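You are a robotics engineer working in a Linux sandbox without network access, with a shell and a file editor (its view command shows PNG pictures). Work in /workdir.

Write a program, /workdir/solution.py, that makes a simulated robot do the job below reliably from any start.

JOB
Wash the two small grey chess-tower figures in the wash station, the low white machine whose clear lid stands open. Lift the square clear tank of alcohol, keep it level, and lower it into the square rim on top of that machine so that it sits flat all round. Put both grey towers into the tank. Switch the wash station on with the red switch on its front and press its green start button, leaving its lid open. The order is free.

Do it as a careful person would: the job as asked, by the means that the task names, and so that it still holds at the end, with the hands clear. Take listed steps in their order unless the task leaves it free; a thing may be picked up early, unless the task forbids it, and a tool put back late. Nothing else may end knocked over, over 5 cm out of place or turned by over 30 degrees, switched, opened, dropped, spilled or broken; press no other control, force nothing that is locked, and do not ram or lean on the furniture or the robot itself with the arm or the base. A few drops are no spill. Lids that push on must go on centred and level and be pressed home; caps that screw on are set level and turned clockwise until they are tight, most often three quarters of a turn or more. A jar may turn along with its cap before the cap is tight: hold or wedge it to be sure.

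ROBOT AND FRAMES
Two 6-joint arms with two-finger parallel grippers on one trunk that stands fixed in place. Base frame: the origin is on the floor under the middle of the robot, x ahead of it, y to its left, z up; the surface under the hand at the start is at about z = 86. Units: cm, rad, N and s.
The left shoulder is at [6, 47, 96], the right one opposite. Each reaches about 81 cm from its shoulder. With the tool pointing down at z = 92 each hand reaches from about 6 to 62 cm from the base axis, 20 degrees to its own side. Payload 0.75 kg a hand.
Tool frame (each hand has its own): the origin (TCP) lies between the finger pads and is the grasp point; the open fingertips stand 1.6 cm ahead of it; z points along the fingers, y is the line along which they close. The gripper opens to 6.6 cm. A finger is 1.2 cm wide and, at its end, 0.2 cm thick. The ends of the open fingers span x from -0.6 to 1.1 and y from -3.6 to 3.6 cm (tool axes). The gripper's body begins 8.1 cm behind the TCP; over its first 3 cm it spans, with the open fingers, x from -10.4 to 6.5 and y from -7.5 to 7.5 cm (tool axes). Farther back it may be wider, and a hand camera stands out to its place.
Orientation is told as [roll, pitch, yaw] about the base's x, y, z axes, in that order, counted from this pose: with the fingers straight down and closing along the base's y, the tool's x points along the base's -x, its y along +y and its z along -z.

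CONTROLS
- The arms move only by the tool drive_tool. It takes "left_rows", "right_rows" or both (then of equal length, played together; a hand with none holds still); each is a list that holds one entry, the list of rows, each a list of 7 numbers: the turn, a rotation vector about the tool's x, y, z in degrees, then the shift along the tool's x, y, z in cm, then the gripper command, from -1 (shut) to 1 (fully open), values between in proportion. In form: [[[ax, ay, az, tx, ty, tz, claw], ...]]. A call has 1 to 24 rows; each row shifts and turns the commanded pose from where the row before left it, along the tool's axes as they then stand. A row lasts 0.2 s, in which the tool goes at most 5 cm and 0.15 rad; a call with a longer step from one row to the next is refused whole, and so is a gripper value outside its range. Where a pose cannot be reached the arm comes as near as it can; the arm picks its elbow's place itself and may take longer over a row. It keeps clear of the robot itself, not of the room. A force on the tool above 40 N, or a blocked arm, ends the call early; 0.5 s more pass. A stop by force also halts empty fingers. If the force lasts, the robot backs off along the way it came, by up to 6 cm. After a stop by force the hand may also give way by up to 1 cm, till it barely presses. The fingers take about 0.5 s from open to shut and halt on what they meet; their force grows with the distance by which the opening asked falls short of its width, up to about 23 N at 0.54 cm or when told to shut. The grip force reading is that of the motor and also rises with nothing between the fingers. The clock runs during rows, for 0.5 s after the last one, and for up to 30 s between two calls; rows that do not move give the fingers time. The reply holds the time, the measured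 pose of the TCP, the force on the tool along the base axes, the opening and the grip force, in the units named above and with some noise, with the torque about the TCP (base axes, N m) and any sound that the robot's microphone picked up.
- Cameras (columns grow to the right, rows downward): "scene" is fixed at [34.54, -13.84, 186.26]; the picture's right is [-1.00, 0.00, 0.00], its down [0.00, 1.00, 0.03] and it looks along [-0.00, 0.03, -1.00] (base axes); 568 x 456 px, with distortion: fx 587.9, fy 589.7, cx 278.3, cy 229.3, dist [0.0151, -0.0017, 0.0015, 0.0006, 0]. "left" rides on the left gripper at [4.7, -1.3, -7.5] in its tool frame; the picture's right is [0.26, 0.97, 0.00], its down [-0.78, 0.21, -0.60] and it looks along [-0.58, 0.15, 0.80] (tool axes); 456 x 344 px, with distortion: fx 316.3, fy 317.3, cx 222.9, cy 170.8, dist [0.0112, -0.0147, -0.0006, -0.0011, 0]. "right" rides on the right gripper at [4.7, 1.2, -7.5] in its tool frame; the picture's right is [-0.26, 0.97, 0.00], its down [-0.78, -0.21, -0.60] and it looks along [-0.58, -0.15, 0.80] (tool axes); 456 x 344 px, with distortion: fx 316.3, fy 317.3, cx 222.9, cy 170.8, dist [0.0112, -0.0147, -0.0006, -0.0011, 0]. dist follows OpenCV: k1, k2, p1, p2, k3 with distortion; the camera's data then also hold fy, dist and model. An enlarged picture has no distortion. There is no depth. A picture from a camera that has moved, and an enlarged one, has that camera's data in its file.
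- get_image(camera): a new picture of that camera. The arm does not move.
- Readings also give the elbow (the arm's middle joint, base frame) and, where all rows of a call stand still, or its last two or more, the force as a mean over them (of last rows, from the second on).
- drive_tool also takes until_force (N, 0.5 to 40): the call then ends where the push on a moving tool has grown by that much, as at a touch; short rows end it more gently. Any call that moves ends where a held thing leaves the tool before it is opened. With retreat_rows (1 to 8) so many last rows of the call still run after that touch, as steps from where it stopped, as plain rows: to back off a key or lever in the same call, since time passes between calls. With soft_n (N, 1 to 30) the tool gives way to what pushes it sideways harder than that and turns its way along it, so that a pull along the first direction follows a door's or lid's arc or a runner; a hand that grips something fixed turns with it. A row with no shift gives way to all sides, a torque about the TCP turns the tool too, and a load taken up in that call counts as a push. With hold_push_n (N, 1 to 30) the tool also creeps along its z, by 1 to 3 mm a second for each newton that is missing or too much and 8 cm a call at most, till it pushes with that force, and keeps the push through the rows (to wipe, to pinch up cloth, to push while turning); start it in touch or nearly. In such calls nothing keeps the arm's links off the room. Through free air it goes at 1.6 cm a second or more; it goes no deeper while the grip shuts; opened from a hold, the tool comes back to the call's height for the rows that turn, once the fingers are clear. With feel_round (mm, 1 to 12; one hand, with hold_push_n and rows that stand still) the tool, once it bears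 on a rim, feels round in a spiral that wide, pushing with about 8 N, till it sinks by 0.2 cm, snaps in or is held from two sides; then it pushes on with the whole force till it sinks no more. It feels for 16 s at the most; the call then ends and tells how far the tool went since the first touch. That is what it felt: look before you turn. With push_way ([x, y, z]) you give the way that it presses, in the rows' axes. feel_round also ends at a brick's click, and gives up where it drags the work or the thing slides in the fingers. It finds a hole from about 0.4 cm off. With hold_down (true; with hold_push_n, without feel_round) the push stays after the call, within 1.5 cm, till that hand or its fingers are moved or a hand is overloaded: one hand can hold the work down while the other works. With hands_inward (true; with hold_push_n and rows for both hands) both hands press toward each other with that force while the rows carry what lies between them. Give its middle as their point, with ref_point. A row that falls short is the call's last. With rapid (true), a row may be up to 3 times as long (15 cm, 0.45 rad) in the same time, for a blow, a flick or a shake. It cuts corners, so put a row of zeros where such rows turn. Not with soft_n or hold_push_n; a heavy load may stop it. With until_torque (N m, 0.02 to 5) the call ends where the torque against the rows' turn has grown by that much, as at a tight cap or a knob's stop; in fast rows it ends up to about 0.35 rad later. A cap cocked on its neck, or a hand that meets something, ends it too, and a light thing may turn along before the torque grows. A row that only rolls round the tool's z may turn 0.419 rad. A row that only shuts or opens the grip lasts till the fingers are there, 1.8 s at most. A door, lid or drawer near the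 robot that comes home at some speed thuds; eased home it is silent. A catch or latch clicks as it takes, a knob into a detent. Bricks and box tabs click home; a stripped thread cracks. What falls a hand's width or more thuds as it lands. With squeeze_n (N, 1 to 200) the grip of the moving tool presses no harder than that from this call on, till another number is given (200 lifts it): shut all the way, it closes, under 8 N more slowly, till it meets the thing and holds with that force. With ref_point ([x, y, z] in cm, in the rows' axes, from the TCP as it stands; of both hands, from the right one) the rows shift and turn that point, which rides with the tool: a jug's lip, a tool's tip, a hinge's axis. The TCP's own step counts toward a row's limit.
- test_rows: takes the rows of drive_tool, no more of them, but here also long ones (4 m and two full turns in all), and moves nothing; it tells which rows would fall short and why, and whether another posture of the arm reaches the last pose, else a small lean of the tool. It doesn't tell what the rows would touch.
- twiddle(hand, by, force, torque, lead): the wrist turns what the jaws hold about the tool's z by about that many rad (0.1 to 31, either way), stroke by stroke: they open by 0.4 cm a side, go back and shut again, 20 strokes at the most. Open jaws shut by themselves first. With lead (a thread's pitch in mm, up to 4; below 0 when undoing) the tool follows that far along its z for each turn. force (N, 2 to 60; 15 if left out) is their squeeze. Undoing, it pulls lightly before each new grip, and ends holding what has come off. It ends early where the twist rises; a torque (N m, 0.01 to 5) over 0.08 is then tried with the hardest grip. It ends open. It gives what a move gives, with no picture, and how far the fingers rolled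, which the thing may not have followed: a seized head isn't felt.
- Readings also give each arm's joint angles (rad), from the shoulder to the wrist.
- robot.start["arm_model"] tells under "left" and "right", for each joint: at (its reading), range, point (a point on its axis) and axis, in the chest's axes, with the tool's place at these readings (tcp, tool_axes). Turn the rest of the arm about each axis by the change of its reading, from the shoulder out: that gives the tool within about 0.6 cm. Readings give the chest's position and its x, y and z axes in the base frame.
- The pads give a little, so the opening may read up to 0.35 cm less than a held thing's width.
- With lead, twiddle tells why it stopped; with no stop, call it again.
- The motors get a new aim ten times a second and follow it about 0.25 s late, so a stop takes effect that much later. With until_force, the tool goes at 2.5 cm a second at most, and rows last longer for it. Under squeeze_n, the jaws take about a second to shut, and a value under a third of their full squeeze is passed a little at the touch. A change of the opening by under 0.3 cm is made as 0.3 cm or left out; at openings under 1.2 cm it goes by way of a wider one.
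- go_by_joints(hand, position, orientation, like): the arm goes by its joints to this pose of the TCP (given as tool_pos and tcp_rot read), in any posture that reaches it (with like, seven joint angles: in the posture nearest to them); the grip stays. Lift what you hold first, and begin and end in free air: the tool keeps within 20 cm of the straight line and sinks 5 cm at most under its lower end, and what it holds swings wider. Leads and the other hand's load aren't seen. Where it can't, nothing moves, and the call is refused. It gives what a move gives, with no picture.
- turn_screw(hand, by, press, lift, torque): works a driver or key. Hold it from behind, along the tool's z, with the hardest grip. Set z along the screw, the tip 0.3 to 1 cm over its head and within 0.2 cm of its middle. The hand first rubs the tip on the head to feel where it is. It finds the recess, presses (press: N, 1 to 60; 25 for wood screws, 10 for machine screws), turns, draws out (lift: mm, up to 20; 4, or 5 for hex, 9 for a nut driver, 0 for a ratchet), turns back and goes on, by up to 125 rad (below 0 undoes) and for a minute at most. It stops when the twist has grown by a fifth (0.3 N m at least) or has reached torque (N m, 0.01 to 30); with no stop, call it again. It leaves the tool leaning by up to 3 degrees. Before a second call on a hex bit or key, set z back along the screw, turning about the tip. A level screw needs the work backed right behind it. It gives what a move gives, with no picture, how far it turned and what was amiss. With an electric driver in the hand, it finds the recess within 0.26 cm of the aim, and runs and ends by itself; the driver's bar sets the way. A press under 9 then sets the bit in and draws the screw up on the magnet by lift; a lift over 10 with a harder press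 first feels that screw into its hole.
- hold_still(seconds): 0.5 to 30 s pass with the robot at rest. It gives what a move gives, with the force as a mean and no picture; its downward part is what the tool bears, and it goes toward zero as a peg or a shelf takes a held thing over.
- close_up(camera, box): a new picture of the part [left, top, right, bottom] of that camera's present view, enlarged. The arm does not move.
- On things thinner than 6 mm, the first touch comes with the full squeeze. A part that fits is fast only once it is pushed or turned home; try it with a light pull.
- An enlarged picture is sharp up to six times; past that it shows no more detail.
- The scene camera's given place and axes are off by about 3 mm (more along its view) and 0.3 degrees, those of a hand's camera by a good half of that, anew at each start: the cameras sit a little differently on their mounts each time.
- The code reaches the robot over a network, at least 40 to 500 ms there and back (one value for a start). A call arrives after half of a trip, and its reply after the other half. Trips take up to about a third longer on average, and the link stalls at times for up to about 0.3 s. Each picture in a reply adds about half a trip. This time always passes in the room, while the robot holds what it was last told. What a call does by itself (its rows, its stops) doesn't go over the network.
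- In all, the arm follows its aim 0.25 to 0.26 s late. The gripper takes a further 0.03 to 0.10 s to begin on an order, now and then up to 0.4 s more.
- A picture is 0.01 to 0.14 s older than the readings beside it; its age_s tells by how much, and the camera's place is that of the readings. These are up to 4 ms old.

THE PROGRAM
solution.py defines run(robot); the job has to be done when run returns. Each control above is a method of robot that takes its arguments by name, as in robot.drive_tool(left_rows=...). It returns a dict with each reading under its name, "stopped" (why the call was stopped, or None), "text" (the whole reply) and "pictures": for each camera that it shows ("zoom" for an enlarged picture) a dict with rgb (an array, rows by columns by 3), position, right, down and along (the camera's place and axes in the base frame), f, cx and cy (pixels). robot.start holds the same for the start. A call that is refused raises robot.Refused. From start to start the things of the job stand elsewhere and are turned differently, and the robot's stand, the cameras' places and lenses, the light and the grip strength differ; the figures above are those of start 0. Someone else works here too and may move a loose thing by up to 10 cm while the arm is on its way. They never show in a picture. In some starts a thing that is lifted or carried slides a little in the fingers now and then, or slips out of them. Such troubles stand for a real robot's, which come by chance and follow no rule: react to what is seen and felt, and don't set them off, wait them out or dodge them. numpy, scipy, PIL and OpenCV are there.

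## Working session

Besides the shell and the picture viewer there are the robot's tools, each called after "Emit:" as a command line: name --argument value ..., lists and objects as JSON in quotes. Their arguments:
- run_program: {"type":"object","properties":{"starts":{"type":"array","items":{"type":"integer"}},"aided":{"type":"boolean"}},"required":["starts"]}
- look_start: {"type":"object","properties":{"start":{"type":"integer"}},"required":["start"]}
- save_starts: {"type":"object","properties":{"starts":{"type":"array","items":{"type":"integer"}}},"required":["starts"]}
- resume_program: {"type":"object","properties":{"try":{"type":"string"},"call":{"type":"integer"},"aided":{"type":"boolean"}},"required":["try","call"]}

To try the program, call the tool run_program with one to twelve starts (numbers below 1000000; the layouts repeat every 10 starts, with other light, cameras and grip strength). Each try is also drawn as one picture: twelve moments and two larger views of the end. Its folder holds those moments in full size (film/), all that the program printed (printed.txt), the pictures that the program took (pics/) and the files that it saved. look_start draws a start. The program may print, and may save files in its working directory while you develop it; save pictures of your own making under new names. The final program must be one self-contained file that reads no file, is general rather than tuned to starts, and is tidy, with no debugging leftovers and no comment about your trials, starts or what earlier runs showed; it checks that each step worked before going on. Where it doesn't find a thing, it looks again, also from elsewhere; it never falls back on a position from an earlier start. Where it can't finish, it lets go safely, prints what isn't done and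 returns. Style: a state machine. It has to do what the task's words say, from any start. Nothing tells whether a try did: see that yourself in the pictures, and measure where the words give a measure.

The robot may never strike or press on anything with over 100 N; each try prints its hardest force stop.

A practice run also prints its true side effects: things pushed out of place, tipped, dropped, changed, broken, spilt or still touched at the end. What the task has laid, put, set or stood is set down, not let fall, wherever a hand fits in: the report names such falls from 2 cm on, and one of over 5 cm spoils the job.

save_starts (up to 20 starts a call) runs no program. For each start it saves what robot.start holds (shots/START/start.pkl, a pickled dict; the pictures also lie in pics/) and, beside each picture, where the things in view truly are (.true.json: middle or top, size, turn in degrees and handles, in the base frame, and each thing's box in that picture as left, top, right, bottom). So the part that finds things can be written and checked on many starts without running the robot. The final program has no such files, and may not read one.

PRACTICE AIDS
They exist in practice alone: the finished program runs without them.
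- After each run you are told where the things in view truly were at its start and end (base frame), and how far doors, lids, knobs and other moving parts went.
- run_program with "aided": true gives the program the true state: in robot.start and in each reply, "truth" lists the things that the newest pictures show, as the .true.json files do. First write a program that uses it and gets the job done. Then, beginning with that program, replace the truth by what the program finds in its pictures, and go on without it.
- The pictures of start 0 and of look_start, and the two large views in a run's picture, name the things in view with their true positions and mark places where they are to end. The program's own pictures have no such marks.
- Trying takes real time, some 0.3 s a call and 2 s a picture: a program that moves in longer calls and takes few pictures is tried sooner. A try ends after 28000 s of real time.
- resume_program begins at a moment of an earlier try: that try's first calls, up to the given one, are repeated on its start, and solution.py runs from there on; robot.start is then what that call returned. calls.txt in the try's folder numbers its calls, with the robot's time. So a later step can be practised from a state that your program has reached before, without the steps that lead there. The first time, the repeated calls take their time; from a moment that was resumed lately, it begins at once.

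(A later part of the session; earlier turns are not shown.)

```bash
cd /workdir/dev; cat p_head.py p_geom.py p_edge.py p_station.py
```

```text
"""Washes the two tower figures in the wash station.

The state machine (Job) goes through these parts; each is checked, and tried again where it went wrong:

    orient          find the station, calibrate each arm on it, and find the machines that stand beside it
    survey_towers   fetch_tower, then dunk_tower (right hand) or relay_tower (left hand), till both are in the tank
    survey_tank     grip_tank, lift_tank, carry_tank, seat_tank, release_tank; regrip_tank if it sits askew
    switch_on       slide the red switch and read the display
    press_start     press the green button till it clicks

The towers go in while the tank stands on the table, where the hand reaches down into it with ease.
Lengths are in cm; poses are in the base frame unless told otherwise.
"""
from collections import Counter

import cv2
import numpy as np
from scipy.linalg import block_diag
from scipy.spatial.transform import Rotation

X, Y, Z = np.eye(3)


# ---------------------------------------------------------------- geometry

def unit(v):
    return v / np.linalg.norm(v, axis=-1, keepdims=True)


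def turn(rotvec):
    """Rotation matrices of rotation vectors."""
    rotvec = np.asarray(rotvec, float)
    return Rotation.from_rotvec(rotvec.reshape(-1, 3)).as_matrix().reshape(rotvec.shape + (3,))


def about(axis, degrees):
    return turn(np.radians(degrees)[..., None] * axis)


def rotvec_of(matrix):
    return Rotation.from_matrix(matrix.reshape(-1, 3, 3)).as_rotvec().reshape(matrix.shape[:-1])


def rotated(R, v):
    return (R @ v[..., None])[..., 0]


def wrapped(angle, period):
    return (angle + period / 2) % period - period / 2


def grid(*axes):
    """All combinations of the given values, one per row."""
    return np.stack(np.meshgrid(*axes, indexing="ij"), -1).reshape(-1, len(axes)).astype(float)


class Pose:
    """A rigid frame, or an array of them: origin p (cm) and axes R (columns)."""

    def __init__(self, p=(0, 0, 0), R=np.eye(3)):
        shape = np.broadcast_shapes(np.shape(p)[:-1], np.shape(R)[:-2])
        self.p = np.broadcast_to(p, shape + (3,)).astype(float)
        self.R = np.broadcast_to(R, shape + (3, 3)).astype(float)

    def __getitem__(self, index):
        return Pose(self.p[index], self.R[index])

    def __matmul__(self, other):
        return Pose(rotated(self.R, other.p) + self.p, self.R @ other.R)

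    def __call__(self, points):
        turned = np.asarray(points, float) @ self.R.swapaxes(-1, -2)
        return turned + (self.p if np.ndim(points) == 1 else self.p[..., None, :])

    def inv(self):
        back = self.R.swapaxes(-1, -2)
        return Pose(-rotated(back, self.p), back)

    def shifted(self, by):
        return Pose(self.p + by, self.R)

    def nudged(self, x, pivot=None):
        """Turned by x[3:] about pivot (default: the origin) and shifted by x[:3], in the parent's axes."""
        pivot = self.p if pivot is None else pivot
        W = turn(x[..., 3:])
        return Pose(rotated(W, self.p - pivot) + pivot + x[..., :3], W @ self.R)

    def minus(self, other):
        """The nudge that takes other here."""
        return np.concatenate([self.p - other.p, rotvec_of(self.R @ other.R.swapaxes(-1, -2))], -1)

    @property
    def yaw(self):
        return np.degrees(np.arctan2(self.R[..., 1, 0], self.R[..., 0, 0]))

    @property
    def tilt(self):
        return np.degrees(np.arccos(np.clip(self.R[..., 2, 2], -1, 1)))


class Box:
    """A box between two corners in the frame of pose."""

    def __init__(self, pose, low, high):
        self.pose, self.low, self.high = pose, np.array(low, float), np.array(high, float)

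    def distance(self, points):
        """Negative inside."""
        local = self.pose.inv()(points)
        beyond = np.maximum(self.low - local, local - self.high)
        return np.linalg.norm(np.maximum(beyond, 0), axis=-1) + np.minimum(beyond.max(-1), 0)

    def corners(self):
        return self.pose(grid(*zip(self.low, self.high)))

    def skin(self, spacing):
        """Points spread over the faces."""
        points = grid(*(np.linspace(a, b, int(np.ceil((b - a) / spacing)) + 1) for a, b in zip(self.low, self.high)))
        return self.pose(points[((points == self.low) | (points == self.high)).any(1)])


class View:
    """A picture with its camera."""

    def __init__(self, picture):
        self.rgb = np.asarray(picture["rgb"], np.float32)
        axes = np.array([picture["right"], picture["down"], picture["along"]]).T
        self.pose = Pose(picture["position"], Rotation.from_matrix(axes).as_matrix())
        self.f = np.array([picture["f"], picture.get("fy", picture["f"])])
        self.c = np.array([picture["cx"], picture["cy"]])
        self.dist = np.array(picture.get("dist", np.zeros(5)), float)
        self.size = np.array(self.rgb.shape[1::-1])
        self.free = np.ones(self.rgb.shape[:2], np.uint8)

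    def distort(self, n):
        k1, k2, p1, p2, _ = self.dist
        x, y = n[..., 0], n[..., 1]
        r = np.minimum(x * x + y * y, 1.5)
        g = 1 + k1 * r + k2 * r * r
        return np.stack([x * g + 2 * p1 * x * y + p2 * (r + 2 * x * x),
                         y * g + p1 * (r + 2 * y * y) + 2 * p2 * x * y], -1)

    def pixels(self, local):
        """Pixels of points given in the camera's own axes."""
        n = np.clip(local[..., :2] / np.maximum(local[..., 2:], 0.3), -20, 20)
        return self.distort(n) * self.f + self.c

    def project(self, points):
        return self.pixels(self.pose.inv()(points))

    def rays(self, pixels):
        n = (np.asarray(pixels, float) - self.c) / self.f
        n = 2 * n - self.distort(n)
        return unit(np.concatenate([n, np.ones_like(n[..., :1])], -1)) @ self.pose.R.T

    def sample(self, image, pixels, outside=0):
        flat = np.asarray(pixels, np.float32).reshape(-1, 1, 2)
        columns = 1024
        padded = np.resize(flat, (-(-len(flat) // columns) * columns, 1, 2)).reshape(-1, columns, 2)
        values = cv2.remap(image, padded, None, cv2.INTER_LINEAR, borderValue=outside)
        return values.reshape(-1, *image.shape[2:])[:len(flat)].reshape(pixels.shape[:-1] + image.shape[2:])

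    def sees(self, pixels):
        return self.sample(self.free, pixels) > 0

    def scale_at(self, point):
        """Pixels per cm."""
        return self.f[0] / np.linalg.norm(point - self.pose.p)

    def box_round(self, points):
        pixels = self.project(points)
        low = np.clip(pixels.min(0), 0, self.size - 30)
        return [int(edge) for edge in (*low, *np.clip(pixels.max(0), low + 30, self.size))]

    def hide(self, points, margin=0):
        """Marks the outline of these points (base frame) as hidden."""
        hull = cv2.convexHull(np.int32(self.project(points)))
        cv2.fillConvexPoly(self.free, hull, 0)
        if margin:
            cv2.polylines(self.free, [hull], True, 0, int(2 * margin))


def photo(robot, camera, box=None):
    reply = robot.close_up(camera=camera, box=box) if box else robot.get_image(camera=camera)
    return View(reply["pictures"]["zoom" if box else camera])


# ---------------------------------------------------------------- fitting edge models to pictures

class Edges:
    """Points on a model's edges, each with its edge's direction and the side on which the picture is brighter."""

    def __init__(self):
        self.points, self.along, self.bright = np.zeros((3, 0, 3))

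    def add(self, points, along, bright, keep=True):
        points, along, bright, keep = np.broadcast_arrays(points, along, bright, np.reshape(keep, (-1, 1)))
        keep = keep[:, 0]
        self.points = np.vstack([self.points, points[keep]])
        self.along = np.vstack([self.along, unit(along[keep])])
        self.bright = np.vstack([self.bright, unit(bright[keep])])
        return self

    def line(self, middle, half, bright, count=24, keep=None):
        points = np.linspace(middle - half, middle + half, count)
        return self.add(points, half, bright, keep(points) if keep else True)

    def past(self, box, eye):
        """Those that the box does not screen from eye."""
        way = self.points[:, None] + unit(eye - self.points)[:, None] * np.arange(0.8, 25, 0.5)[:, None]
        return Edges().add(self.points, self.along, self.bright, box.distance(way).min(1) > 0)

    def seen(self, view, pose):
        """Pixels of the points and unit normals toward the bright side, for the model at pose."""
        pixels = view.project(pose(self.points))
        t = unit(view.project(pose(self.points + 0.05 * self.along)) - pixels + 1e-9)
        normals = np.stack([-t[:, 1], t[:, 0]], -1)
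        side = view.project(pose(self.points + 0.05 * self.bright)) - pixels
        return pixels, normals * np.where((side * normals).sum(1) < 0, -1, 1)[:, None]


def outline(pieces, eye, count=70):
    """The outline, seen from eye, of a dark body made of convex pieces (each given by points on its skin)."""
    points = np.vstack(pieces)
    axes = Rotation.align_vectors([points.mean(0) - eye], [Z])[0].as_matrix()
    local = (points - eye) @ axes
    flat = local[:, :2] / local[:, 2:]
    scale = 480 / np.ptp(flat, axis=0).max()
    corner = flat.min(0) - 10 / scale
    dots = (flat - corner) * scale
    mask = np.zeros((500, 500), np.uint8)
    for piece in np.split(dots, np.cumsum([len(p) for p in pieces])[:-1]):
        cv2.fillConvexPoly(mask, cv2.convexHull(np.int32(piece + 0.5)), 1)
    border = max(cv2.findContours(mask, cv2.RETR_EXTERNAL, cv2.CHAIN_APPROX_NONE)[0], key=len)[:, 0]
    k = np.linspace(0, len(border), count, endpoint=False).astype(int)
    along = np.c_[border[(k + 8) % len(border)] - border[k - 8], np.zeros(count)]
    depth = local[np.linalg.norm(border[k, None] - dots, axis=-1).argmin(1), 2:]
    lifted = eye + depth * np.c_[border[k] / scale + corner, np.ones(count)] @ axes.T
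    return Edges().add(lifted, along @ axes.T, np.cross(Z, along) @ axes.T)


def blurred(image, sigma):
    return cv2.GaussianBlur(image, (0, 0), sigma)


def spread_of(xy, z, tilt, yaw):
    """How far a pose may be off, from cm and degrees."""
    return np.r_[xy, xy, z, np.radians([tilt, tilt, yaw])]


class Sight:
    """A model as one picture shows it. model gives its Edges for an eye; a rise of clear in image is a sure edge.
    In an image of several channels any change counts. frame tells how the model rides on the pose that is sought."""

    def __init__(self, view, image, model, clear, frame=lambda pose: pose):
        self.view, self.image, self.model, self.clear, self.frame = view, image, model, clear, frame

    def edges(self, pose):
        """The edges, their pixels and their normals."""
        edges = self.model(self.frame(pose).inv()(self.view.pose.p))
        return edges, *edges.seen(self.view, self.frame(pose))

    def contrast(self, pose, poses, span, unseen=0.3):
        """From -1 to 1 for each of the poses near pose: how the image rises across the edges, span pixels each way."""
        view, soft = self.view, blurred(self.image, span / 2)
        edges, _, normals = self.edges(pose)
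        pixels = view.pixels((view.pose.inv() @ self.frame(poses))(edges.points))
        a, b = pixels + span * normals, pixels - span * normals
        step = np.clip((view.sample(soft, a) - view.sample(soft, b)) / self.clear, -1, 1)
        return np.where(view.sees(a) & view.sees(b), step, unseen).mean(-1)

    def locate(self, pose, reach):
        """Finds, for each edge point, the steepest rise within reach pixels of it."""
        self.found, pixels, self.normals = self.edges(pose)
        steps = np.arange(-reach - 1.5, reach + 1.51, 0.25)
        probes = pixels[:, None] + self.normals[:, None] * steps[:, None]
        t = np.stack([self.normals[:, 1], -self.normals[:, 0]], -1)[:, None]
        profile = np.mean([self.view.sample(self.image, probes + k * t) for k in (-3, -1.5, 0, 1.5, 3)], 0)
        slope, steps = profile[:, 4:] - profile[:, :-4], steps[2:-2]
        if slope.ndim > 2:
            slope = np.linalg.norm(slope, axis=-1)
        peaks = (slope >= np.roll(slope, 1, 1)) & (slope >= np.roll(slope, -1, 1)) & (np.abs(steps) <= reach)
        k = (peaks * slope * (1 - 0.6 * (steps / reach) ** 2)).argmax(1)[:, None]
        rows = np.arange(len(pixels))[:, None]
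        near = np.clip(k + np.arange(-4, 5), 0, len(steps) - 1)
        mass = np.maximum(slope[rows, near] - 0.7 * slope[rows, k], 0) + 1e-9
        self.pixels = pixels + self.normals * ((mass * steps[near]).sum(1) / mass.sum(1))[:, None]
        self.visible = self.view.sees(probes[:, 0]) & self.view.sees(probes[:, -1])
        self.weight = np.clip((peaks * slope)[rows, k][:, 0] / self.clear - 0.3, 0, 1) * self.visible

    def misses(self, poses):
        return ((self.view.project(self.frame(poses)(self.found.points)) - self.pixels) * self.normals).sum(-1)


def search(sights, pose, spread, pivot, spans, seed):
    """A shrinking random search for the pose with the most contrast."""
    rng = np.random.default_rng(seed)
    mean, cov = np.zeros(6), np.eye(6)
    for span in np.repeat(spans, 2):
        x = rng.multivariate_normal(mean, cov, 400)
        score = np.mean([sight.contrast(pose, pose.nudged(x * spread, pivot), span) for sight in sights], 0)
        best = x[np.argsort(0.004 * (x ** 2).sum(1) - score)[:30]]
        mean, cov = best.mean(0), 1.5 * np.cov(best.T) + 0.1 * cov
    return pose.nudged(mean * spread, pivot)


class Fit:
    """Least squares on the edges found near a model's, held to a prior pose by its spread about pivot."""

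    def __init__(self, sights, pose, prior, spread, pivot, reaches):
        x = pose.minus(prior)
        x[:3] = pose.p - prior.nudged(x * [0, 0, 0, 1, 1, 1], pivot).p
        for reach in reaches:
            for sight in sights:
                sight.locate(pose, reach)
            weight = np.concatenate([sight.weight for sight in sights])
            for _ in range(4):
                trials = prior.nudged(x + 1e-4 * np.eye(7, 6, -1), pivot)
                misses = np.hstack([sight.misses(trials) for sight in sights])
                slopes = (misses[1:] - misses[0]) / 1e-4
                w = weight / (1 + (misses[0] / (0.3 * reach)) ** 2) ** 2 / 4
                stiffness = slopes * w @ slopes.T + np.diag(spread ** -2.0)
                x = x - np.linalg.solve(stiffness, slopes @ (w * misses[0]) + x / spread ** 2)
            pose = prior.nudged(x, pivot)
        self.pose, self.miss, self.doubt = pose, misses[0], np.linalg.inv(stiffness)
        self.sights = sights
        self.visible = np.concatenate([sight.visible for sight in sights])
        self.hit = (weight > 0.5) & (np.abs(self.miss) < reaches[-1] / 2)
        self.share = self.hit.sum() / max(self.visible.sum(), 1)


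def best_fit(rough, sights, guess, spread, pivot, spans, reaches, enough=0.9, tries=4):
    """The best of some fits, each from a coarse search in the rough sights."""
    best = None
    for seed in range(tries):
        fit = Fit(sights, search(rough, guess, spread, pivot, spans, seed), guess, 2 * spread, pivot, reaches)
        if best is None or fit.hit.sum() > best.hit.sum():
            best = fit
        if best.share > enough:
            break
    return best


# ---------------------------------------------------------------- the wash station
# Its frame: origin in the middle of the seat, x from front to back, z up.

BODY_HALF, BODY_HEIGHT = 10.5, 6.0
ROUND_RADIUS, ROUND_LEVEL = 1.55, -1.15
RIM_OUT, RIM_IN, RIM_HEIGHT = 7.08, 6.71, 1.2
PANEL_FRONT, PANEL_HALF, PANEL_TOP = 10.72, 9.68, -1.25
SIDES = [X, Y, -X, -Y]


def station_outline(eye):
    """The white body's outline as seen from eye."""
    def past_the_rim(points):
        crossing = points + (eye - points) * ((RIM_HEIGHT - points[:, 2]) / (eye[2] - points[:, 2]))[:, None]
        return np.abs(crossing[:, :2]).max(1) > RIM_OUT + 0.6

    edges = Edges()
    for out in SIDES:
        half = np.cross(Z, out) * (BODY_HALF - 1.6)
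        if eye @ out < BODY_HALF:
            axis = out * (BODY_HALF - ROUND_RADIUS) + Z * ROUND_LEVEL
            u, v = (eye - axis) @ out, (eye - axis) @ Z
            angle = np.arctan2(v, u) - np.arccos(ROUND_RADIUS / np.hypot(u, v))
            normal = out * np.cos(angle) + Z * np.sin(angle)
            edges.line(axis + ROUND_RADIUS * normal, half, -normal, keep=past_the_rim)
        elif out[0] < 0:
            edges.line(out * PANEL_FRONT + Z * PANEL_TOP, half, Z)
            for side in (Y, -Y) * int(-eye[0] - PANEL_FRONT > 0.25 * eye[2]):
                edges.line(out * PANEL_FRONT + side * PANEL_HALF + Z * (PANEL_TOP - 1.5), Z, side, 5)
    return edges


def station_edges(eye):
    """The outline and the edges of the rim's bright top."""
    edges = station_outline(eye)
    for out in SIDES:
        half = np.cross(Z, out) * (RIM_IN - 0.5)
        outside = eye @ out > RIM_OUT
        if outside:
            edges.line(out * RIM_OUT + Z * RIM_HEIGHT, half, -out)
        if not outside or eye @ out - RIM_OUT < 0.7 * eye[2]:
            edges.line(out * RIM_IN + Z * RIM_HEIGHT, half, out)
    return edges


def whiteness(view):
    white = view.rgb[..., 1:].mean(2)
    return blurred(white / np.percentile(white, 98), 0.7)


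def fit_station(view, guess, spread, pivot, scale=1.0):
    rough = [Sight(view, np.log(view.rgb[..., 2] + 12), station_outline, 0.35)]
    fine = [Sight(view, whiteness(view), station_edges, 0.012)]
    return best_fit(rough, fine, guess, spread, pivot, scale * np.array([20, 12, 7, 4, 2.5]), (6, 4, 3, 2, 2))


def refit_station(view, station, tank):
    """From a camera whose place is nearly known, past the tank."""
    screen = Box(station.inv() @ tank, TANK.low, TANK.high)
    sight = Sight(view, whiteness(view), lambda eye: station_edges(eye).past(screen, eye), 0.008)
    return Fit([sight], station, station, spread_of(0.3, 0.3, 0.6, 0.6), view.pose.p, (10, 7, 4, 3, 3))
```

```bash
cd /workdir/dev; cat p_arm.py p_room.py
```

```text
# ---------------------------------------------------------------- the arms

DOWN = np.diag([-1.0, 1.0, -1.0])
JOINTS = [0, 1, 3, 4, 5, 6]
FULL_GAP, FINGERTIP = 6.6, 1.6
HAND_PARTS = [Box(Pose(), (-3.0, -7.5, -11.0), (3.0, 7.5, -8.1)),      # the fingers' rail
              Box(Pose(), (-10.4, -2.5, -13.0), (-3.0, 2.5, -8.1)),    # the bracket
              Box(Pose(), (3.0, -2.5, -10.0), (6.5, 2.5, -7.0))]       # the camera
HAND_SKIN = np.vstack([part.skin(2.6) for part in HAND_PARTS])
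LINK_PARTS = [(2, (-34, -25), (-5.3, 5.3), (-2.5, 2.5)),               # a link, and a box on it: from the wrist
              (2, (-24, -11), (-2.0, 2.0), (-1.0, 1.0)),               # along the link, outward and upward
              (3, (-10, -5), (-4.6, 2.3), (-1.9, 1.9)),
              (3, (-4, 2), (-2.4, 2.4), (-1.9, 1.9)),
              (4, (2, 9), (-2.4, 2.4), (-2.0, 3.8))]
LINK_DOUBT = 0.4
JOINT_PLAY = np.array([0.002, 0.013, 0.005, 0, 0.004, 0])       # rad by which friction holds each joint back
NOTHING = np.zeros((0, 3))


class Trouble(Exception):
    """A step could not be done as planned."""


def finger_points(gap, side):
    """Points on the edges of one finger (tool axes); it tapers from the rail to its tip."""
    s, x, y = grid(np.linspace(0, 1, 7), (-1, 1), (0, 1)).T
    return np.c_[0.25 * (1 - s) + x * (0.8 + 1.2 * s), side * (gap / 2 + y * (0.3 + 3.7 * s)), FINGERTIP - 8.6 * s]


def hide_fingers(view, tool, gap):
    """Masks the fingers in a picture of their own hand's camera."""
    for side in (1, -1):
        points = finger_points(gap, side)
        view.hide(tool(np.vstack([points[points[:, 2] > -5], (1.5, side * (gap / 2 + 6), -1.5)])), 0.03 * view.f[0])


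class Chain:
    """The kinematics of one arm: waist, shoulder, elbow and a three-joint wrist."""

    def __init__(self, start, side):
        model = start["arm_model"][side]
        chest = Pose(start["chest position"], Rotation.from_matrix(np.array(start["chest axes"]).T).as_matrix())
        self.rest = np.array(model["at"])[JOINTS]
        self.low, self.high = np.array(model["range"])[JOINTS].T
        self.points = chest(np.array(model["point"])[JOINTS])
        self.axes = unit(np.array(model["axis"])[JOINTS] @ chest.R.T)
        self.tool = chest @ Pose(model["tcp"], Rotation.from_matrix(np.array(model["tool_axes"]).T).as_matrix())
        self.shoulder, self.elbow, self.wrist = self.points[[1, 2, 4]]
        self.upper, self.fore = np.linalg.norm([self.elbow - self.shoulder, self.wrist - self.elbow], axis=1)
        self.edges = []
        for link, along, outward, upward in LINK_PARTS:
            x, y = unit(self.wrist - self.elbow if link < 4 else self.tool.p - self.wrist), self.axes[4]
            axes = np.array([x, y * np.sign(self.shoulder[1]), np.cross(x, y)])
            self.edges.append((link, self.wrist + grid(np.linspace(*along, 7), outward, upward) @ axes))

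    def links(self, q):
        """How each link has moved from where the model shows it."""
        frames = [Pose()]
        for k, (point, axis) in enumerate(zip(self.points, self.axes)):
            W = turn(axis * (q[..., k, None] - self.rest[k]))
            frames.append(frames[-1] @ Pose(point - W @ point, W))
        return frames[1:]

    def forward(self, q):
        return self.links(q)[-1] @ self.tool

    def bones(self, q):
        """Points along the middle of the links, from the shoulder to the hand."""
        links = self.links(q)
        return np.concatenate([links[1](np.linspace(self.shoulder, self.elbow, 6)),
                               links[2](np.linspace(self.elbow, self.wrist, 11)),
                               links[5](np.linspace(self.wrist, self.tool(-12 * Z), 4))], -2)

    def skin(self, q):
        """Points on the long edges of the links, from the elbow to the hand."""
        links = self.links(q)
        return np.concatenate([links[link](points) for link, points in self.edges], -2)

    def span(self, pose):
        """From the shoulder to the wrist."""
        return pose(self.tool.inv()(self.wrist)) - self.shoulder

    def slack(self, pose):
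        """How far the arm is from being stretched straight."""
        return self.upper + self.fore - np.linalg.norm(self.span(pose), axis=-1)

    def bends(self, span):
        a, b, d = self.upper, self.fore, np.linalg.norm(span, axis=-1)
        at_shoulder = np.arccos(np.clip((a * a + d * d - b * b) / (2 * a * d), -1, 1))
        at_elbow = np.arccos(np.clip((a * a + b * b - d * d) / (2 * a * b), -1, 1))
        heading, rise = np.arctan2(span[..., 1], span[..., 0]), np.arcsin(span[..., 2] / d)
        return np.stack([self.axes[0, 2] * heading, -rise - at_shoulder, -at_elbow], -1)

    def solve(self, pose):
        """Joint angles for a pose, with the elbow up."""
        q = np.broadcast_to(self.rest, pose.p.shape[:-1] + (6,)).copy()
        q[..., :3] += self.bends(self.span(pose)) - self.bends(self.wrist - self.shoulder)
        roll, pitch = self.axes[3:5]
        basis = np.c_[roll, pitch, np.cross(roll, pitch)]
        M = basis.T @ (self.links(q)[2].inv() @ pose @ self.tool.inv()).R @ turn(pitch * self.rest[4]) @ basis
        q[..., 3] += np.arctan2(M[..., 1, 0], -M[..., 2, 0])
        q[..., 4] = np.arccos(np.clip(M[..., 0, 0], -1, 1))
        q[..., 5] += np.arctan2(M[..., 0, 1], M[..., 0, 2])
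        return wrapped(q, 2 * np.pi)

    def leeway(self, q):
        """How far (rad) the joints are from their ends, and the wrist from being straight."""
        return np.minimum(np.minimum(q - self.low, self.high - q).min(-1), q[..., 4] - 0.3)


def between(a, b, step, degrees):
    """Evenly spaced poses after a, up to b."""
    d = b.minus(a)
    n = int(max(1, np.ceil(np.linalg.norm(d[:3]) / step), np.ceil(np.degrees(np.linalg.norm(d[3:])) / degrees)))
    return [a.nudged(d * k / n) for k in range(1, n + 1)]


class Drift:
    """The nudge from the motors' reading of the tool to its true pose, learnt from sightings: a Gaussian process
    over the arm's postures, made of offsets in the joints, the base and the tool, of sag, and of a local rest."""

    JOINT_DOUBT = np.radians([1, 1, 1.5, 4, 3, 2.5])
    LOCAL_DOUBT = np.diag(spread_of(0.35, 0.35, 1.2, 1.2) ** 2)
    LEAST_DOUBT = np.diag(spread_of(0.15, 0.15, 0.5, 0.5) ** 2)

    def __init__(self, chain):
        self.chain = chain
        self.postures, self.errors, self.doubts = [], [], []

    def causes(self, q):
        """A column for each cause: the nudge that a likely amount of it makes."""
        links = self.chain.links(q)
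        tool = links[-1] @ self.chain.tool
        columns = []
        for link, point, axis, doubt in zip(links, self.chain.points, self.chain.axes, self.JOINT_DOUBT):
            axis = link.R @ axis
            columns.append(doubt * np.concatenate([np.cross(axis, tool.p - link(point)), axis], -1))
        columns += [0.5 * column * column[..., 2:3] for column in columns[1:3]]
        shifts = [1.0 * axis + 0 * tool.p for axis in (X, Y, Z)] + [0.4 * tool.R[..., k] for k in range(3)]
        return np.stack(columns + [np.concatenate([shift, 0 * shift], -1) for shift in shifts], -1)

    def kinship(self, q):
        """The covariance of the error at q with those at the postures of the sightings."""
        apart = (q[..., None, :] - self.postures)[..., :5] / 0.45
        local = np.exp(-0.5 * (apart ** 2).sum(-1))[..., None, :, None] * self.LOCAL_DOUBT[:, None]
        return self.causes(q) @ self.seen_causes.T + local.reshape(*q.shape, -1)

    def learn(self, q, error, doubt):
        self.postures.append(q)
        self.errors.append(error)
        self.doubts.append(doubt + self.LEAST_DOUBT)
        postures = np.array(self.postures)
        self.seen_causes = np.vstack(self.causes(postures))
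        covariance = np.vstack(self.kinship(postures)) + block_diag(*self.doubts)
        self.weights = np.linalg.solve(covariance, np.hstack(self.errors))

    def at(self, q):
        return self.kinship(q) @ self.weights if self.postures else 0 * q


class Arm:
    """One arm. Its methods take true poses in the base frame. reading, aim and command are in the motors' terms;
    the command leads the aim by the joints' play."""

    def __init__(self, robot, side, room):
        self.robot, self.side, self.room = robot, side, room
        self.chain = Chain(robot.start, side)
        self.drift = Drift(self.chain)
        self.opening = FULL_GAP
        self.load = NOTHING
        self.snags = []     # postures on the way to which the arm met something
        self.take(robot.start)
        self.aim, self.command, self.way = self.reading, self.reading, np.zeros(6)
        self.camera = View(robot.start["pictures"][side])
        self.camera.pose = self.reading.inv() @ self.camera.pose

    def take(self, reply):
        turned = Rotation.from_euler("xyz", reply[self.side + "_tcp_rot"]).as_matrix()
        self.reading = Pose(reply[self.side + "_tool_pos"], turned @ DOWN)
        self.q = np.array(reply[self.side + "_joint angles"])[JOINTS]
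        self.gap = reply[self.side + "_finger_gap"]
        self.heard = str(reply.get("heard", ""))

    @property
    def pose(self):
        return self.reading.nudged(self.drift.at(self.q))

    def posture(self, poses):
        return self.chain.solve(poses.nudged(-self.drift.at(self.chain.solve(poses))))

    def look(self, points=None):
        """A picture of the hand's camera, enlarged round the points if there are any."""
        pose = self.pose
        view = photo(self.robot, self.side, None if points is None else self.camera.box_round(pose.inv()(points)))
        view.pose = pose @ self.reading.inv() @ view.pose
        hide_fingers(view, pose, self.gap)
        return view

    def looking(self, eye, target, pixel=(225, 150)):
        """The tool's pose that puts the camera at eye, with the target at that pixel."""
        toward = unit(target - eye)
        R = Rotation.align_vectors([toward, unit(np.cross(Z, toward))], [self.camera.rays(pixel), Y], [np.inf, 1])[0]
        return Pose(eye - R.apply(self.camera.pose.p), R.as_matrix())

    def learn(self, known, fit):
        """Learns the drift from a fit, made about the TCP, of a thing whose pose is known."""
        self.drift.learn(self.q, (known @ fit.pose.inv() @ self.pose).minus(self.reading), fit.doubt)

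    def hide(self, view):
        """Masks the arm in another camera's picture."""
        pose, bones = self.pose, self.chain.bones(self.q)
        for part in [part.corners() for part in HAND_PARTS] + [finger_points(self.gap, side) for side in (1, -1)]:
            view.hide(pose(part), 0.8 * view.scale_at(pose.p))
        for ends in zip(bones, bones[1:]):
            view.hide((np.array(ends)[:, None] + 4.5 * np.r_[np.eye(3), -np.eye(3)]).reshape(-1, 3))

    def clearance(self, q, gap=None, ignore=()):
        """The least distance of the arm, the hand and its load from the room's things."""
        gap = max(self.opening, self.gap) if gap is None else gap
        error = self.drift.at(q)
        points = np.vstack([HAND_SKIN, finger_points(gap, 1), finger_points(gap, -1), self.load])
        hand = self.room.distance(self.chain.forward(q).nudged(error)(points), ignore).min(-1)
        links = self.room.distance(self.chain.skin(q) + 0.7 * error[..., None, :3], ignore).min(-1)
        return np.minimum(hand, links - LINK_DOUBT)

    def rows_to(self, aim):
        q = self.chain.solve(aim)
        self.way = np.clip(self.way + wrapped(q - self.chain.solve(self.aim), 2 * np.pi) / 0.001, -1, 1)
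        self.aim = aim
        lead = self.chain.forward(q + JOINT_PLAY * self.way).minus(self.chain.forward(q))
        claw = float(np.clip(2 * self.opening / FULL_GAP - 1, -1, 1))
        rows = []
        for command in between(self.command, aim.nudged(lead), 4.8, 8.4):
            step, self.command = self.command.inv() @ command, command
            rows.append([*np.degrees(rotvec_of(step.R)).tolist(), *step.p.tolist(), claw])
        return rows

    def drive(self, aims):
        """Goes through the aims. Tells whether it got to the last."""
        rows = [row for aim in aims for row in self.rows_to(aim)]
        for first in range(0, len(rows), 24):
            reply = self.robot.drive_tool(**{self.side + "_rows": [rows[first:first + 24]]})
            self.take(reply)
            if reply["stopped"] or "out of reach" in reply["text"]:
                self.aim, self.command, self.way = self.reading, self.reading, np.zeros(6)
                self.take(self.robot.hold_still(seconds=0.5))
                return False
        return True

    def push(self, nudge, step=1.0, degrees=3.0):
        """Moves the command on a straight line, by a nudge or a shift."""
        nudge = np.r_[nudge, np.zeros(6 - len(nudge))]
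        return self.drive(between(self.aim, self.aim.nudged(nudge), step, degrees))

    def miss(self, goal):
        return np.linalg.norm(goal.minus(self.pose) * [1, 1, 0.7, 10, 10, 10])

    def held_off(self):
        """Tells whether something holds the hand up or aside; in free air it only sags."""
        lag = self.reading.p - self.aim.p
        return lag[2] > 1.0 or np.hypot(*lag[:2]) > 1.6

    def reach(self, goal, within=0.2, tries=4, **pace):
        """Goes straight to goal and makes up for the soft joints' lag. Tells whether it came near."""
        for _ in range(tries):
            if self.miss(goal) < within or not self.push(goal.minus(self.pose), **pace) or self.held_off():
                break
        return self.miss(goal) < max(0.8, 2 * within)

    def close_in(self, goal, opening, what):
        """Puts the fingers round something and shuts them."""
        self.opening, start = opening, self.aim
        if not self.reach(goal):
            self.snags.append(self.posture(goal))
            self.push(start.minus(self.aim))
            raise Trouble(f"the fingers do not get round {what}")
        self.set_fingers(0)

    def back_off(self, distance):
        self.push(-distance * self.pose.R[:, 2], 1.5)

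    def set_fingers(self, opening):
        self.opening = opening
        self.drive([self.aim] * 3)

    def route(self, goal):
        """Joint angles along the flattest arc to goal that keeps clear of the room."""
        a, b = self.chain.solve(self.aim), self.posture(goal)
        s = np.linspace(0, 1, 33)[:, None]
        bows = grid((0, -0.3, 0.3), (0, -0.15, -0.3, -0.5, -0.8), (0, -0.3, 0.3, 0.6), (0,), (0, -0.5), (0,))
        ends = self.clearance(np.array([a, b]))
        wanted = np.minimum(3.0, np.minimum(ends[0] + 8 * s[:, 0], ends[1] + 8 * (1 - s[:, 0])) - 0.2)
        best, best_spare = None, -np.inf
        for bow in sorted(bows, key=np.linalg.norm):
            q = np.clip(a + (b - a) * s + bow * np.sin(np.pi * s), self.chain.low + 0.03, self.chain.high - 0.03)
            slack = self.chain.slack(self.chain.forward(q))
            if slack.min() < min(slack[0], slack[-1], 8) - 0.5:
                continue
            spare = (self.clearance(q) - wanted).min()
            if spare > best_spare:
                best, best_spare = q, spare
            if spare >= 0:
                break
        if best_spare < -1.5:
            raise Trouble(f"the {self.side} arm has no free way")
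        return best

    def travel(self, goal):
        """Goes to goal through free air."""
        for _ in range(3):
            aims, last = [], self.aim
            poses = self.chain.forward(self.route(goal))
            for k in range(1, 33):
                ahead = poses[min(k + 1, 32)].minus(last)
                if k == 32 or np.linalg.norm(ahead[:3]) > 3.0 or np.linalg.norm(ahead[3:]) > 0.13:
                    aims += between(last, poses[k], 3.0, 7.5)
                    last = poses[k]
            if self.drive(aims):
                return
        raise Trouble(f"the {self.side} arm is held up on its way")


# ---------------------------------------------------------------- the room

TABLE = 86.0
TANK_HALF, TANK_HEIGHT, TANK_GRID = 6.5, 10.0, 2.55
TANK = Box(Pose(), (-TANK_HALF, -TANK_HALF, 0), (TANK_HALF, TANK_HALF, TANK_HEIGHT))
TOWER = Box(Pose(), (-1.4, -1.4, 0), (1.4, 1.4, 5.3))
CHAMBER = ((10.2, 11.0, 6.4), (9.7, 10.2, 21.5))        # half depth, half width and top of the base and of the lid
PRINTER = ((10.7, 10.5, 9.4), (10.4, 9.3, 31.6))


class Room:
    """The things that the arms keep clear of, as named lists of boxes above the table."""

    def __init__(self):
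        self.things = {}

    def distance(self, points, ignore=()):
        least = points[..., 2] - (-np.inf if "table" in ignore else TABLE)
        for name, boxes in self.things.items():
            for box in boxes * (name not in ignore):
                least = np.minimum(least, box.distance(points))
        return least

    def height_above(self, points):
        """How far the points can sink before one of them meets something."""
        drops = np.arange(0, 60, 0.25)
        return drops[(self.distance(points - drops[:, None, None] * Z).min(1) < 0).argmax()]

    def hide(self, view, *names):
        for name in names:
            for box in self.things.get(name, []):
                view.hide(box.corners())


def station_boxes(station):
    """The body, the rim and the controls."""
    return [Box(station, (-BODY_HALF, -BODY_HALF, -BODY_HEIGHT), (BODY_HALF, BODY_HALF, 0)),
            Box(station, (-RIM_OUT, -RIM_OUT, 0), (RIM_OUT, RIM_OUT, RIM_HEIGHT)),
            Box(station, (-12.4, -9, -4), (-BODY_HALF, 9, -2))]


def lid_boxes(station):
    return [Box(station, (BODY_HALF, -9.2, 0), (25, 9.2, 24))]


def machine_boxes(corner, side, sizes):
    """The base, the lid, its handle and the controls. corner: of the foot, at the front and toward the station."""
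    depth, width, height = sizes[0]
    middle = corner @ Pose((depth, side * width, 0))
    return [Box(middle, (-x - 0.2, -y - 0.2, 0), (x + 0.2, y + 0.2, z + 0.2)) for x, y, z in sizes] + [
        Box(middle, (-depth - 3.2, -4.5, height + 3), (-depth, 4.5, height + 6)),
        Box(middle, (-depth - 2, -9.8, 2), (-depth, 9.8, 4.2))]


def unseen_boxes(station):
    """Where things may stand before the sides have been looked at: low ones anywhere, machines farther out."""
    return [Box(station, (-20, -70, -BODY_HEIGHT), (15, 70, 4))] + [
        Box(station @ Pose(side * 48 * Y), (-12, -24, 0), (15, 24, 26)) for side in (1, -1)]


def tank_boxes(tank):
    """The four walls."""
    return [Box(tank @ Pose(R=about(Z, 90 * k)), (TANK_HALF - 0.3, -TANK_HALF, 0), TANK.high) for k in range(4)]
```

```bash
cd /workdir/dev; cat p_scene.py p_tank.py p_panel.py
```

```text
# ---------------------------------------------------------------- finding things on the table

TOWER_PROFILE = [(0, 1.7), (0.6, 1.72), (1.1, 1.22), (3.6, 1.0), (4.1, 1.42), (4.7, 1.42), (4.75, 1.3), (5.25, 1.3)]
LYING = Pose((-2.4, 0, 1.65), about(Y, 93.5))
LIQUID_LEVEL, LIQUID_HALF = 7.15, 6.33
REACHED_X, REACHED_Y = (15, 80), (-60, 60)


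def ring(radius, z, count=32):
    angles = np.linspace(0, 2 * np.pi, count, endpoint=False)
    return np.c_[radius * np.cos(angles), radius * np.sin(angles), np.full(count, z)]


def square(half, z, count=7):
    """Points round a square."""
    side = np.c_[np.linspace(-half, half, count, endpoint=False), np.full(count, half), np.full(count, z)]
    return np.vstack(Pose(R=about(Z, np.arange(4) * 90))(side))


def places(xs, ys, z, yaws=(0,)):
    """Level poses on a grid."""
    x, y, yaw = grid(xs, ys, yaws).T
    return Pose(np.c_[x, y, np.full(len(x), z)], about(Z, yaw))


def mean_at(view, image, poses, points, unseen):
    """For each pose: the mean of image over the points; those out of sight count as unseen."""
    pixels = view.pixels((view.pose.inv() @ poses)(points))
    return np.where(view.sees(pixels), view.sample(image, pixels), unseen).mean(-1)


def peaks(points, mark, least, apart, most):
    """The points with the highest marks, the best first, that lie well apart."""
    found, mark = [], mark.copy()
    while mark.max() > least and len(found) < most:
        found.append(points[mark.argmax()])
        mark[np.linalg.norm(points - found[-1], axis=1) < apart] = 0
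    return found


def warmth(view, sigma=0.8):
    """How much redder than blue: high on wood, low on all that is grey or white."""
    soft = blurred(view.rgb, sigma)
    return np.log((soft[..., 0] + 8) / (soft[..., 2] + 8))


def on_wood(view, warm):
    """A function that gives an image's usual value on the bare table."""
    pixels = view.project(places(np.arange(*REACHED_X), np.arange(*REACHED_Y), TABLE).p)
    pixels = pixels[view.sees(pixels)]
    values, light = view.sample(warm, pixels), view.sample(view.rgb[..., 1], pixels)
    pixels = pixels[(values > 0.3) & (values < 0.9) & (light > np.percentile(light, 40))]
    return lambda image: np.median(view.sample(image, pixels))


def spot_station(view):
    """Roughly: the white square of the station's size."""
    blue = blurred(view.rgb[..., 2], 1.0)
    white = np.clip(blue / np.percentile(blue, 98), 0.5, 0.85)
    poses = places(np.arange(*REACHED_X, 1.5), np.arange(*REACHED_Y, 1.5), TABLE + BODY_HEIGHT, np.arange(-45, 45, 9))
    inside = np.vstack([square(9, -0.3, 6), square(4, 0, 2)])
    mark = mean_at(view, white, poses, inside, 0.65) - mean_at(view, white, poses, square(12.5, -2, 6), 0.6)
    return poses[mark.argmax()]


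def find_table(view, station):
    """A frame on the table, at the edge before the station where its bright top ends."""
    xs = np.arange(-45, -12, 0.5)
    pixels = view.project(station(places(xs, np.arange(-30, 31), -BODY_HEIGHT).p)).reshape(len(xs), -1, 2)
    light, seen = np.log(view.sample(blurred(view.rgb[..., 0], 1.0), pixels) + 12), view.sees(pixels)
    rise = np.clip(light[3:] - light[:-3], -0.5, 0.5) * (seen[3:] & seen[:-3])
    front = xs[np.flatnonzero(rise.mean(1) > 0.6 * rise.mean(1).max())[-1]] + 0.5
    return station @ Pose((front, 0, -BODY_HEIGHT))


def find_machine(view, table, side):
    """Boxes round the machine on that side of the station, by the corner of its black foot, or None.
    The curing chamber has an amber lid, the taller printer a red one."""
    foot = Edges().line(5.5 * side * Y + 0.4 * Z, 4 * Y, -X, 16).line(10 * X + 0.4 * Z, 8.5 * X, -side * Y, 24)
    r, g, b = np.log(blurred(view.rgb, 0.8) + 12).transpose(2, 0, 1)
    corners = table @ places(np.arange(2, 25, 0.3), side * np.arange(13, 45, 0.3), 0)
    mark = Sight(view, r, lambda eye: foot, 1.0).contrast(table @ Pose((10, side * 28, 0)), corners, 4, 0)
    if mark.max() < 0.45:
        return None
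    corner = corners[mark.argmax()]
    corner = Fit([Sight(view, r, lambda eye: foot, 0.08)], corner, corner, spread_of(0.5, 0.01, 0.01, 0.5),
                 corner.p, (5, 4)).pose
    amber = np.float32((g - b > 0.9) & (r - g < 1.0))
    lid = grid(np.arange(1, 20), [side], np.arange(10, 20))
    return machine_boxes(corner, side, CHAMBER if mean_at(view, amber, corner, lid, 0) > 0.2 else PRINTER)


def grey_on_bright(view, soft):
    """An image in which grey things are dark, both against wood and against white."""
    return warmth(view, soft) + 0.4 * np.log(blurred(view.rgb[..., 1], soft) + 8)


def tank_outline(eye):
    """The liquid's edges, and the feet of the walls that face the eye."""
    edges = Edges()
    for out in SIDES:
        half, facing = np.cross(Z, out) * (LIQUID_HALF - 0.7), (eye @ out - TANK_HALF) / eye[2]
        if facing > 0.2:
            edges.line(out * TANK_HALF, half, out)
        if facing < 0.6:
            edges.line(out * LIQUID_HALF + Z * LIQUID_LEVEL, half, out)
    return edges


def spot_tank(view, table, station):
    """Roughly: the grey square of the tank's size on the table."""
    warm, light = warmth(view, 1.5), blurred(view.rgb[..., 1], 1.5)
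    light /= np.percentile(light, 98)
    grey = np.clip((on_wood(view, warm)(warm) - warm) / 0.25, 0, 1) * (light > 0.2) * (light < 0.8)
    poses = table @ places(np.arange(4, 45), np.arange(-50, 51), 0, np.arange(-45, 45, 15))
    poses = poses[np.abs(station.inv()(poses.p)[:, :2]).max(1) > BODY_HALF + TANK_HALF - 1]
    inside = np.vstack([square(5.2, LIQUID_LEVEL, 4), square(2.5, LIQUID_LEVEL, 2)])
    mark = mean_at(view, grey, poses, inside, 0.4) - 0.7 * mean_at(view, grey, poses, square(8, LIQUID_LEVEL, 5), 0.3)
    return poses[mark.argmax()] if mark.max() > 0.35 else None


def fit_tank(view, guess, spread, pivot):
    """The tank on the table, by its liquid's grey against the wood."""
    cm = view.scale_at(guess(LIQUID_LEVEL * Z))
    soft = max(0.8, 0.06 * cm)
    image = grey_on_bright(view, soft)
    return best_fit([Sight(view, image, tank_outline, 0.25)], [Sight(view, image, tank_outline, 0.015 / soft)],
                    guess, spread, pivot, cm * np.array([1.6, 0.9, 0.5, 0.3]), cm * np.array([0.6, 0.4, 0.4]), 0.8, 3)


def towers_in_tank(view, tank):
    """Their feet. A tower is a solid grey patch among the wires, between which the wood shows."""
    cm = view.scale_at(tank(LIQUID_LEVEL * Z))
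    disc = cv2.getStructuringElement(cv2.MORPH_ELLIPSE, (int(1.9 * cm) | 1,) * 2)
    solid = cv2.dilate(warmth(view, max(0.8, 0.1 * cm)), disc)
    points = tank(grid(*[np.arange(-5, 5.1, 0.25)] * 2, (6.5,)))
    warm = view.sample(solid, view.project(points))
    return [point - (6.5 - TANK_GRID) * Z for point in peaks(points, np.percentile(warm, 65) - warm, 0.1, 3.9, 2)]


def tower_outline(eye):
    return outline([np.vstack([ring(r, z) for z, r in np.linspace(low, high, 4)])
                    for low, high in zip(TOWER_PROFILE, TOWER_PROFILE[1:])], eye)


def spot_towers(view, table):
    """Roughly, the likeliest first: the middles of small grey things on the table."""
    warm, light = warmth(view, 1.0), blurred(view.rgb[..., 1], 1.0)
    wood = on_wood(view, warm)
    grey = np.clip((wood(warm) - warm) / 0.35, 0, 1) * (light < 1.25 * wood(light))
    poses = table @ places(np.arange(1, 42, 0.5), np.arange(-45, 45, 0.5), 2.2)
    inside = np.vstack([ring(1.0, 0, 8), ring(0.4, 0, 4)])
    mark = mean_at(view, grey, poses, inside, 0) - mean_at(view, grey, poses, ring(3.4, 0, 16), 0.1)
    return peaks(poses.p, mark, 0.45, 3.2, 5)


def fit_tower(view, guess, spread):
    cm = view.scale_at(guess.p)
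    soft = max(1.0, 0.04 * cm)
    warm = warmth(view, soft)
    colour = np.dstack([warm, 0.5 * np.log(blurred(view.rgb[..., 1], soft) + 8)])
    rough, fine = [Sight(view, warm, tower_outline, 0.25)], [Sight(view, colour, tower_outline, 0.04 / soft)]
    spans, reaches = cm * np.array([1.0, 0.5, 0.25, 0.12]), cm * np.array([0.3, 0.24, 0.24])
    return best_fit(rough, fine, guess, spread, guess(2.5 * Z), spans, reaches, 0.85, 2)


def tower_at(view, spot):
    """The fit of a tower near the spot, standing or lying, or None where the outline is not a tower's."""
    place = Pose([*spot[:2], TABLE])
    fit = fit_tower(view, place, spread_of(0.7, 0.01, 0.01, 0.01))
    if fit.share < 0.75:
        lying = [fit_tower(view, place @ Pose(R=about(Z, yaw)) @ LYING, spread_of(0.7, 0.01, 0.01, 15))
                 for yaw in range(0, 360, 45)]
        fit = max([fit] + lying, key=lambda fit: fit.share * (fit.hit.sum() > 25))
    return fit if fit.share > 0.6 and fit.hit.sum() > 25 else None


def sight_tower(view, tower):
    """The tower's pose in a near view of a hand's camera, or None."""
    fit = fit_tower(view, tower, spread_of(1.0, 0.5, 1.5, 0.01 if tower.tilt < 45 else 8))
    if fit.share < 0.5 or fit.visible.sum() < 30:
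        return None
    axes = about(Z, np.degrees(fit.pose.minus(tower)[5]) * (tower.tilt > 45)) @ tower.R
    return Pose(fit.pose(3.5 * Z) - 3.5 * axes[:, 2], axes)


def hide_black(view):
    light = blurred(view.rgb.max(2), 0.7)
    view.free &= cv2.erode(np.uint8(light > 0.22 * np.percentile(light, 98)), np.ones((3, 3)))


def changed_area(before, after, tank):
    """How many cm2 round the tank have turned from wood to grey, or back, between two views of the same camera."""
    pixels = before.project(tank(grid(*[np.arange(-9.5, 9.6, 0.5)] * 2, (LIQUID_LEVEL,))))
    for view in (before, after):
        hide_black(view)
    change = np.abs(before.sample(warmth(before, 2.0) - warmth(after, 2.0), pixels))
    return 0.25 * ((change > 0.18) & before.sees(pixels) & after.sees(pixels)).sum()


# ---------------------------------------------------------------- the tank over the rim

RIM_WALL = Box(Pose(), (RIM_IN, -RIM_OUT, 0), (RIM_OUT, RIM_OUT, RIM_HEIGHT))
TANK_ROUND = 0.75
FULL_LEVEL = 7.35       # of the liquid, with the towers in it


def on_liquid(pose):
    """The level frame in which the liquid's surface keeps its place."""
    return Pose(pose(LIQUID_LEVEL * Z) - LIQUID_LEVEL * Z, about(Z, pose.yaw))


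def far_liquid_edges(eye):
    edges = Edges()
    for out in SIDES:
        if eye @ out < 0:
            edges.line(out * LIQUID_HALF + Z * FULL_LEVEL, np.cross(Z, out) * (LIQUID_HALF - 0.7), Z, 16)
    return edges


def tank_feet(eye):
    """The lower edges of the walls that face the eye."""
    edges = Edges()
    for out in SIDES:
        if eye @ out > TANK_HALF + 2:
            edges.line(out * TANK_HALF, np.cross(Z, out) * (TANK_HALF - 0.8), -Z)
    return edges


def tank_uprights(eye):
    """The rounded upright edges that bound the tank's outline."""
    edges = Edges()
    for side in (1, -1):
        axes = square(TANK_HALF - TANK_ROUND, 3.6, 1)
        outs = side * unit(np.cross(Z, axes - eye))
        k = ((axes * outs).sum(1)).argmax()
        edges.line(axes[k] + TANK_ROUND * outs[k], 3.2 * Z, outs[k], 30)
    return edges


def unlike_tank(view, tank):
    """From 0 where the picture has the filled tank's grey to 1 where it differs."""
    pixels = view.project(tank(grid(*[np.linspace(-5, 5, 7)] * 2, (4, 5.5, 7))))
    pixels = pixels[view.sees(pixels)]
    light, warm = np.log(blurred(view.rgb[..., 1], 0.8) + 8), warmth(view, 1.0)
    light, warm = (image - np.median(view.sample(image, pixels)) for image in (light, warm))
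    return np.clip(np.hypot(light / 0.45, warm / 0.22), 0.3, 1)


def fit_tank_over_rim(view, guess, spread):
    light = np.log(blurred(view.rgb.mean(2), 0.6) + 8)
    colour, unlike = np.dstack([blurred(light, 0.6), 1.5 * warmth(view, 1.0)]), unlike_tank(view, guess)
    rough = [Sight(view, unlike, tank_uprights, 0.5), Sight(view, unlike, far_liquid_edges, 0.5, on_liquid)]
    fine = [Sight(view, light, tank_feet, 0.025), Sight(view, colour, tank_uprights, 0.05),
            Sight(view, colour, far_liquid_edges, 0.05, on_liquid)]
    return best_fit(rough, fine, guess, spread, guess(5 * Z), (12, 7, 4), (12, 8, 6, 4, 3, 3), 0.92)


def sight_tank_over_rim(view, station, guesses, spread, holder):
    """The tank's pose, measured against the station in the same picture, or None. The holder arm may be in the way."""
    fit = refit_station(view, station, guesses[0])
    if fit.share < 0.5:
        return None
    view.pose = station @ fit.pose.inv() @ view.pose
    holder.hide(view)
    for near_side in (90, 180):
        view.hide(station(RIM_WALL.corners() @ about(Z, near_side).T))
    best = max((fit_tank_over_rim(view, guess, spread) for guess in guesses), key=lambda fit: fit.hit.sum())
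    if best.share < 0.75:
        shifts = grid((-2.2, 0, 2.2), (-2.2, 0, 2.2), (0,))
        fits = [fit_tank_over_rim(view, guesses[-1].shifted(by), 1.5 * spread) for by in shifts]
        best = max([best] + fits, key=lambda fit: fit.hit.sum() + 10 * (fit is best))
    return best.pose if best.share > 0.55 else None


# ---------------------------------------------------------------- the station's controls

PANEL_BOTTOM = -4.4
SWITCH_OFF, SWITCH_TRAVEL = np.array([-11.6, 8.4, -2.9]), 1.4
BUTTON_FACE, BUTTON_RADIUS = np.array([-11.5, -7.9, -2.9]), 1.0
DISPLAY = Box(Pose(), (-PANEL_FRONT, -5.5, -4.2), (-PANEL_FRONT, 4.2, -1.5))
RED, GREEN = 0, 1


def panel_edges(eye):
    """Where the dark front panel meets the white body."""
    edges = Edges().line(-X * PANEL_FRONT + Z * PANEL_TOP, Y * (PANEL_HALF - 0.4), Z, 40)
    for side in (Y, -Y):
        edges.line(-X * PANEL_FRONT + side * PANEL_HALF + Z * (PANEL_TOP - 1.4), 1.1 * Z, side, 10)
    return edges


def faint_front_edges(eye):
    """The panel's foot, and the far edge of the rim's top."""
    edges = Edges().line(-X * PANEL_FRONT + Z * PANEL_BOTTOM, Y * (PANEL_HALF - 0.4), -Z, 40)
    return edges.line(-X * RIM_IN + Z * RIM_HEIGHT, Y * (RIM_IN - 0.5), -Z, 30)


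def button_outline(eye):
    cap = np.vstack([ring(BUTTON_RADIUS, 0), ring(BUTTON_RADIUS, 0.7)])
    return outline([Pose(BUTTON_FACE, about(Y, 90))(cap)], eye, 30)


def tint(view, channel):
    """How much one colour channel outweighs the others."""
    soft = np.log(blurred(view.rgb, 0.8) + 12)
    return soft[..., channel] - np.delete(soft, channel, 2).max(2)


def fit_panel(view, guess, spread, pivot):
    light = np.log(blurred(view.rgb.mean(2), 0.7) + 12)
    green = -tint(view, GREEN)
    rough = [Sight(view, light, panel_edges, 1.0), Sight(view, green, button_outline, 0.8)]
    fine = [Sight(view, light, panel_edges, 0.1), Sight(view, light, faint_front_edges, 0.03),
            Sight(view, green, button_outline, 0.04)]
    return best_fit(rough, fine, guess, spread, pivot, (14, 8, 4, 2.5), (6, 4, 3, 3), 0.85)


def on_front(view, station, image, x, ys, zs):
    """The (y, z) of those points of an upright plane at the station's front at which image is set."""
    points = grid((x,), np.arange(*ys, 0.05), np.arange(*zs, 0.05))
    return points[view.sample(np.float32(image) * view.free, view.project(station(points))) > 0.5, 1:]


def switch_slid(view, station):
    """How far the red switch stands from OFF, or None where it is not seen."""
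    red = on_front(view, station, tint(view, RED) > 0.55, SWITCH_OFF[0], (5, 10.5), (-4.2, -1.5))
    return SWITCH_OFF[1] - np.median(red[:, 0]) if len(red) > 150 else None


def message(view, station):
    """What the display says, told by where its words part. Empty where it is dark."""
    r, _, b = blurred(view.rgb, 0.8).transpose(2, 0, 1)
    lit = on_front(view, station, (b > 80) & (b > r + 15), *DISPLAY.low[:1], *zip(DISPLAY.low[1:], DISPLAY.high[1:]))
    if len(lit) < 200:
        return ""
    columns, counts = np.unique(-lit[:, 0], return_counts=True)
    columns = columns[counts > 1]
    k = np.diff(columns).argmax()
    if columns[k + 1] - columns[k] < 0.3:
        return "READY"
    return "NO TANK" if 2 * columns[k] < columns[0] + columns[-1] else "CLOSE LID"
```

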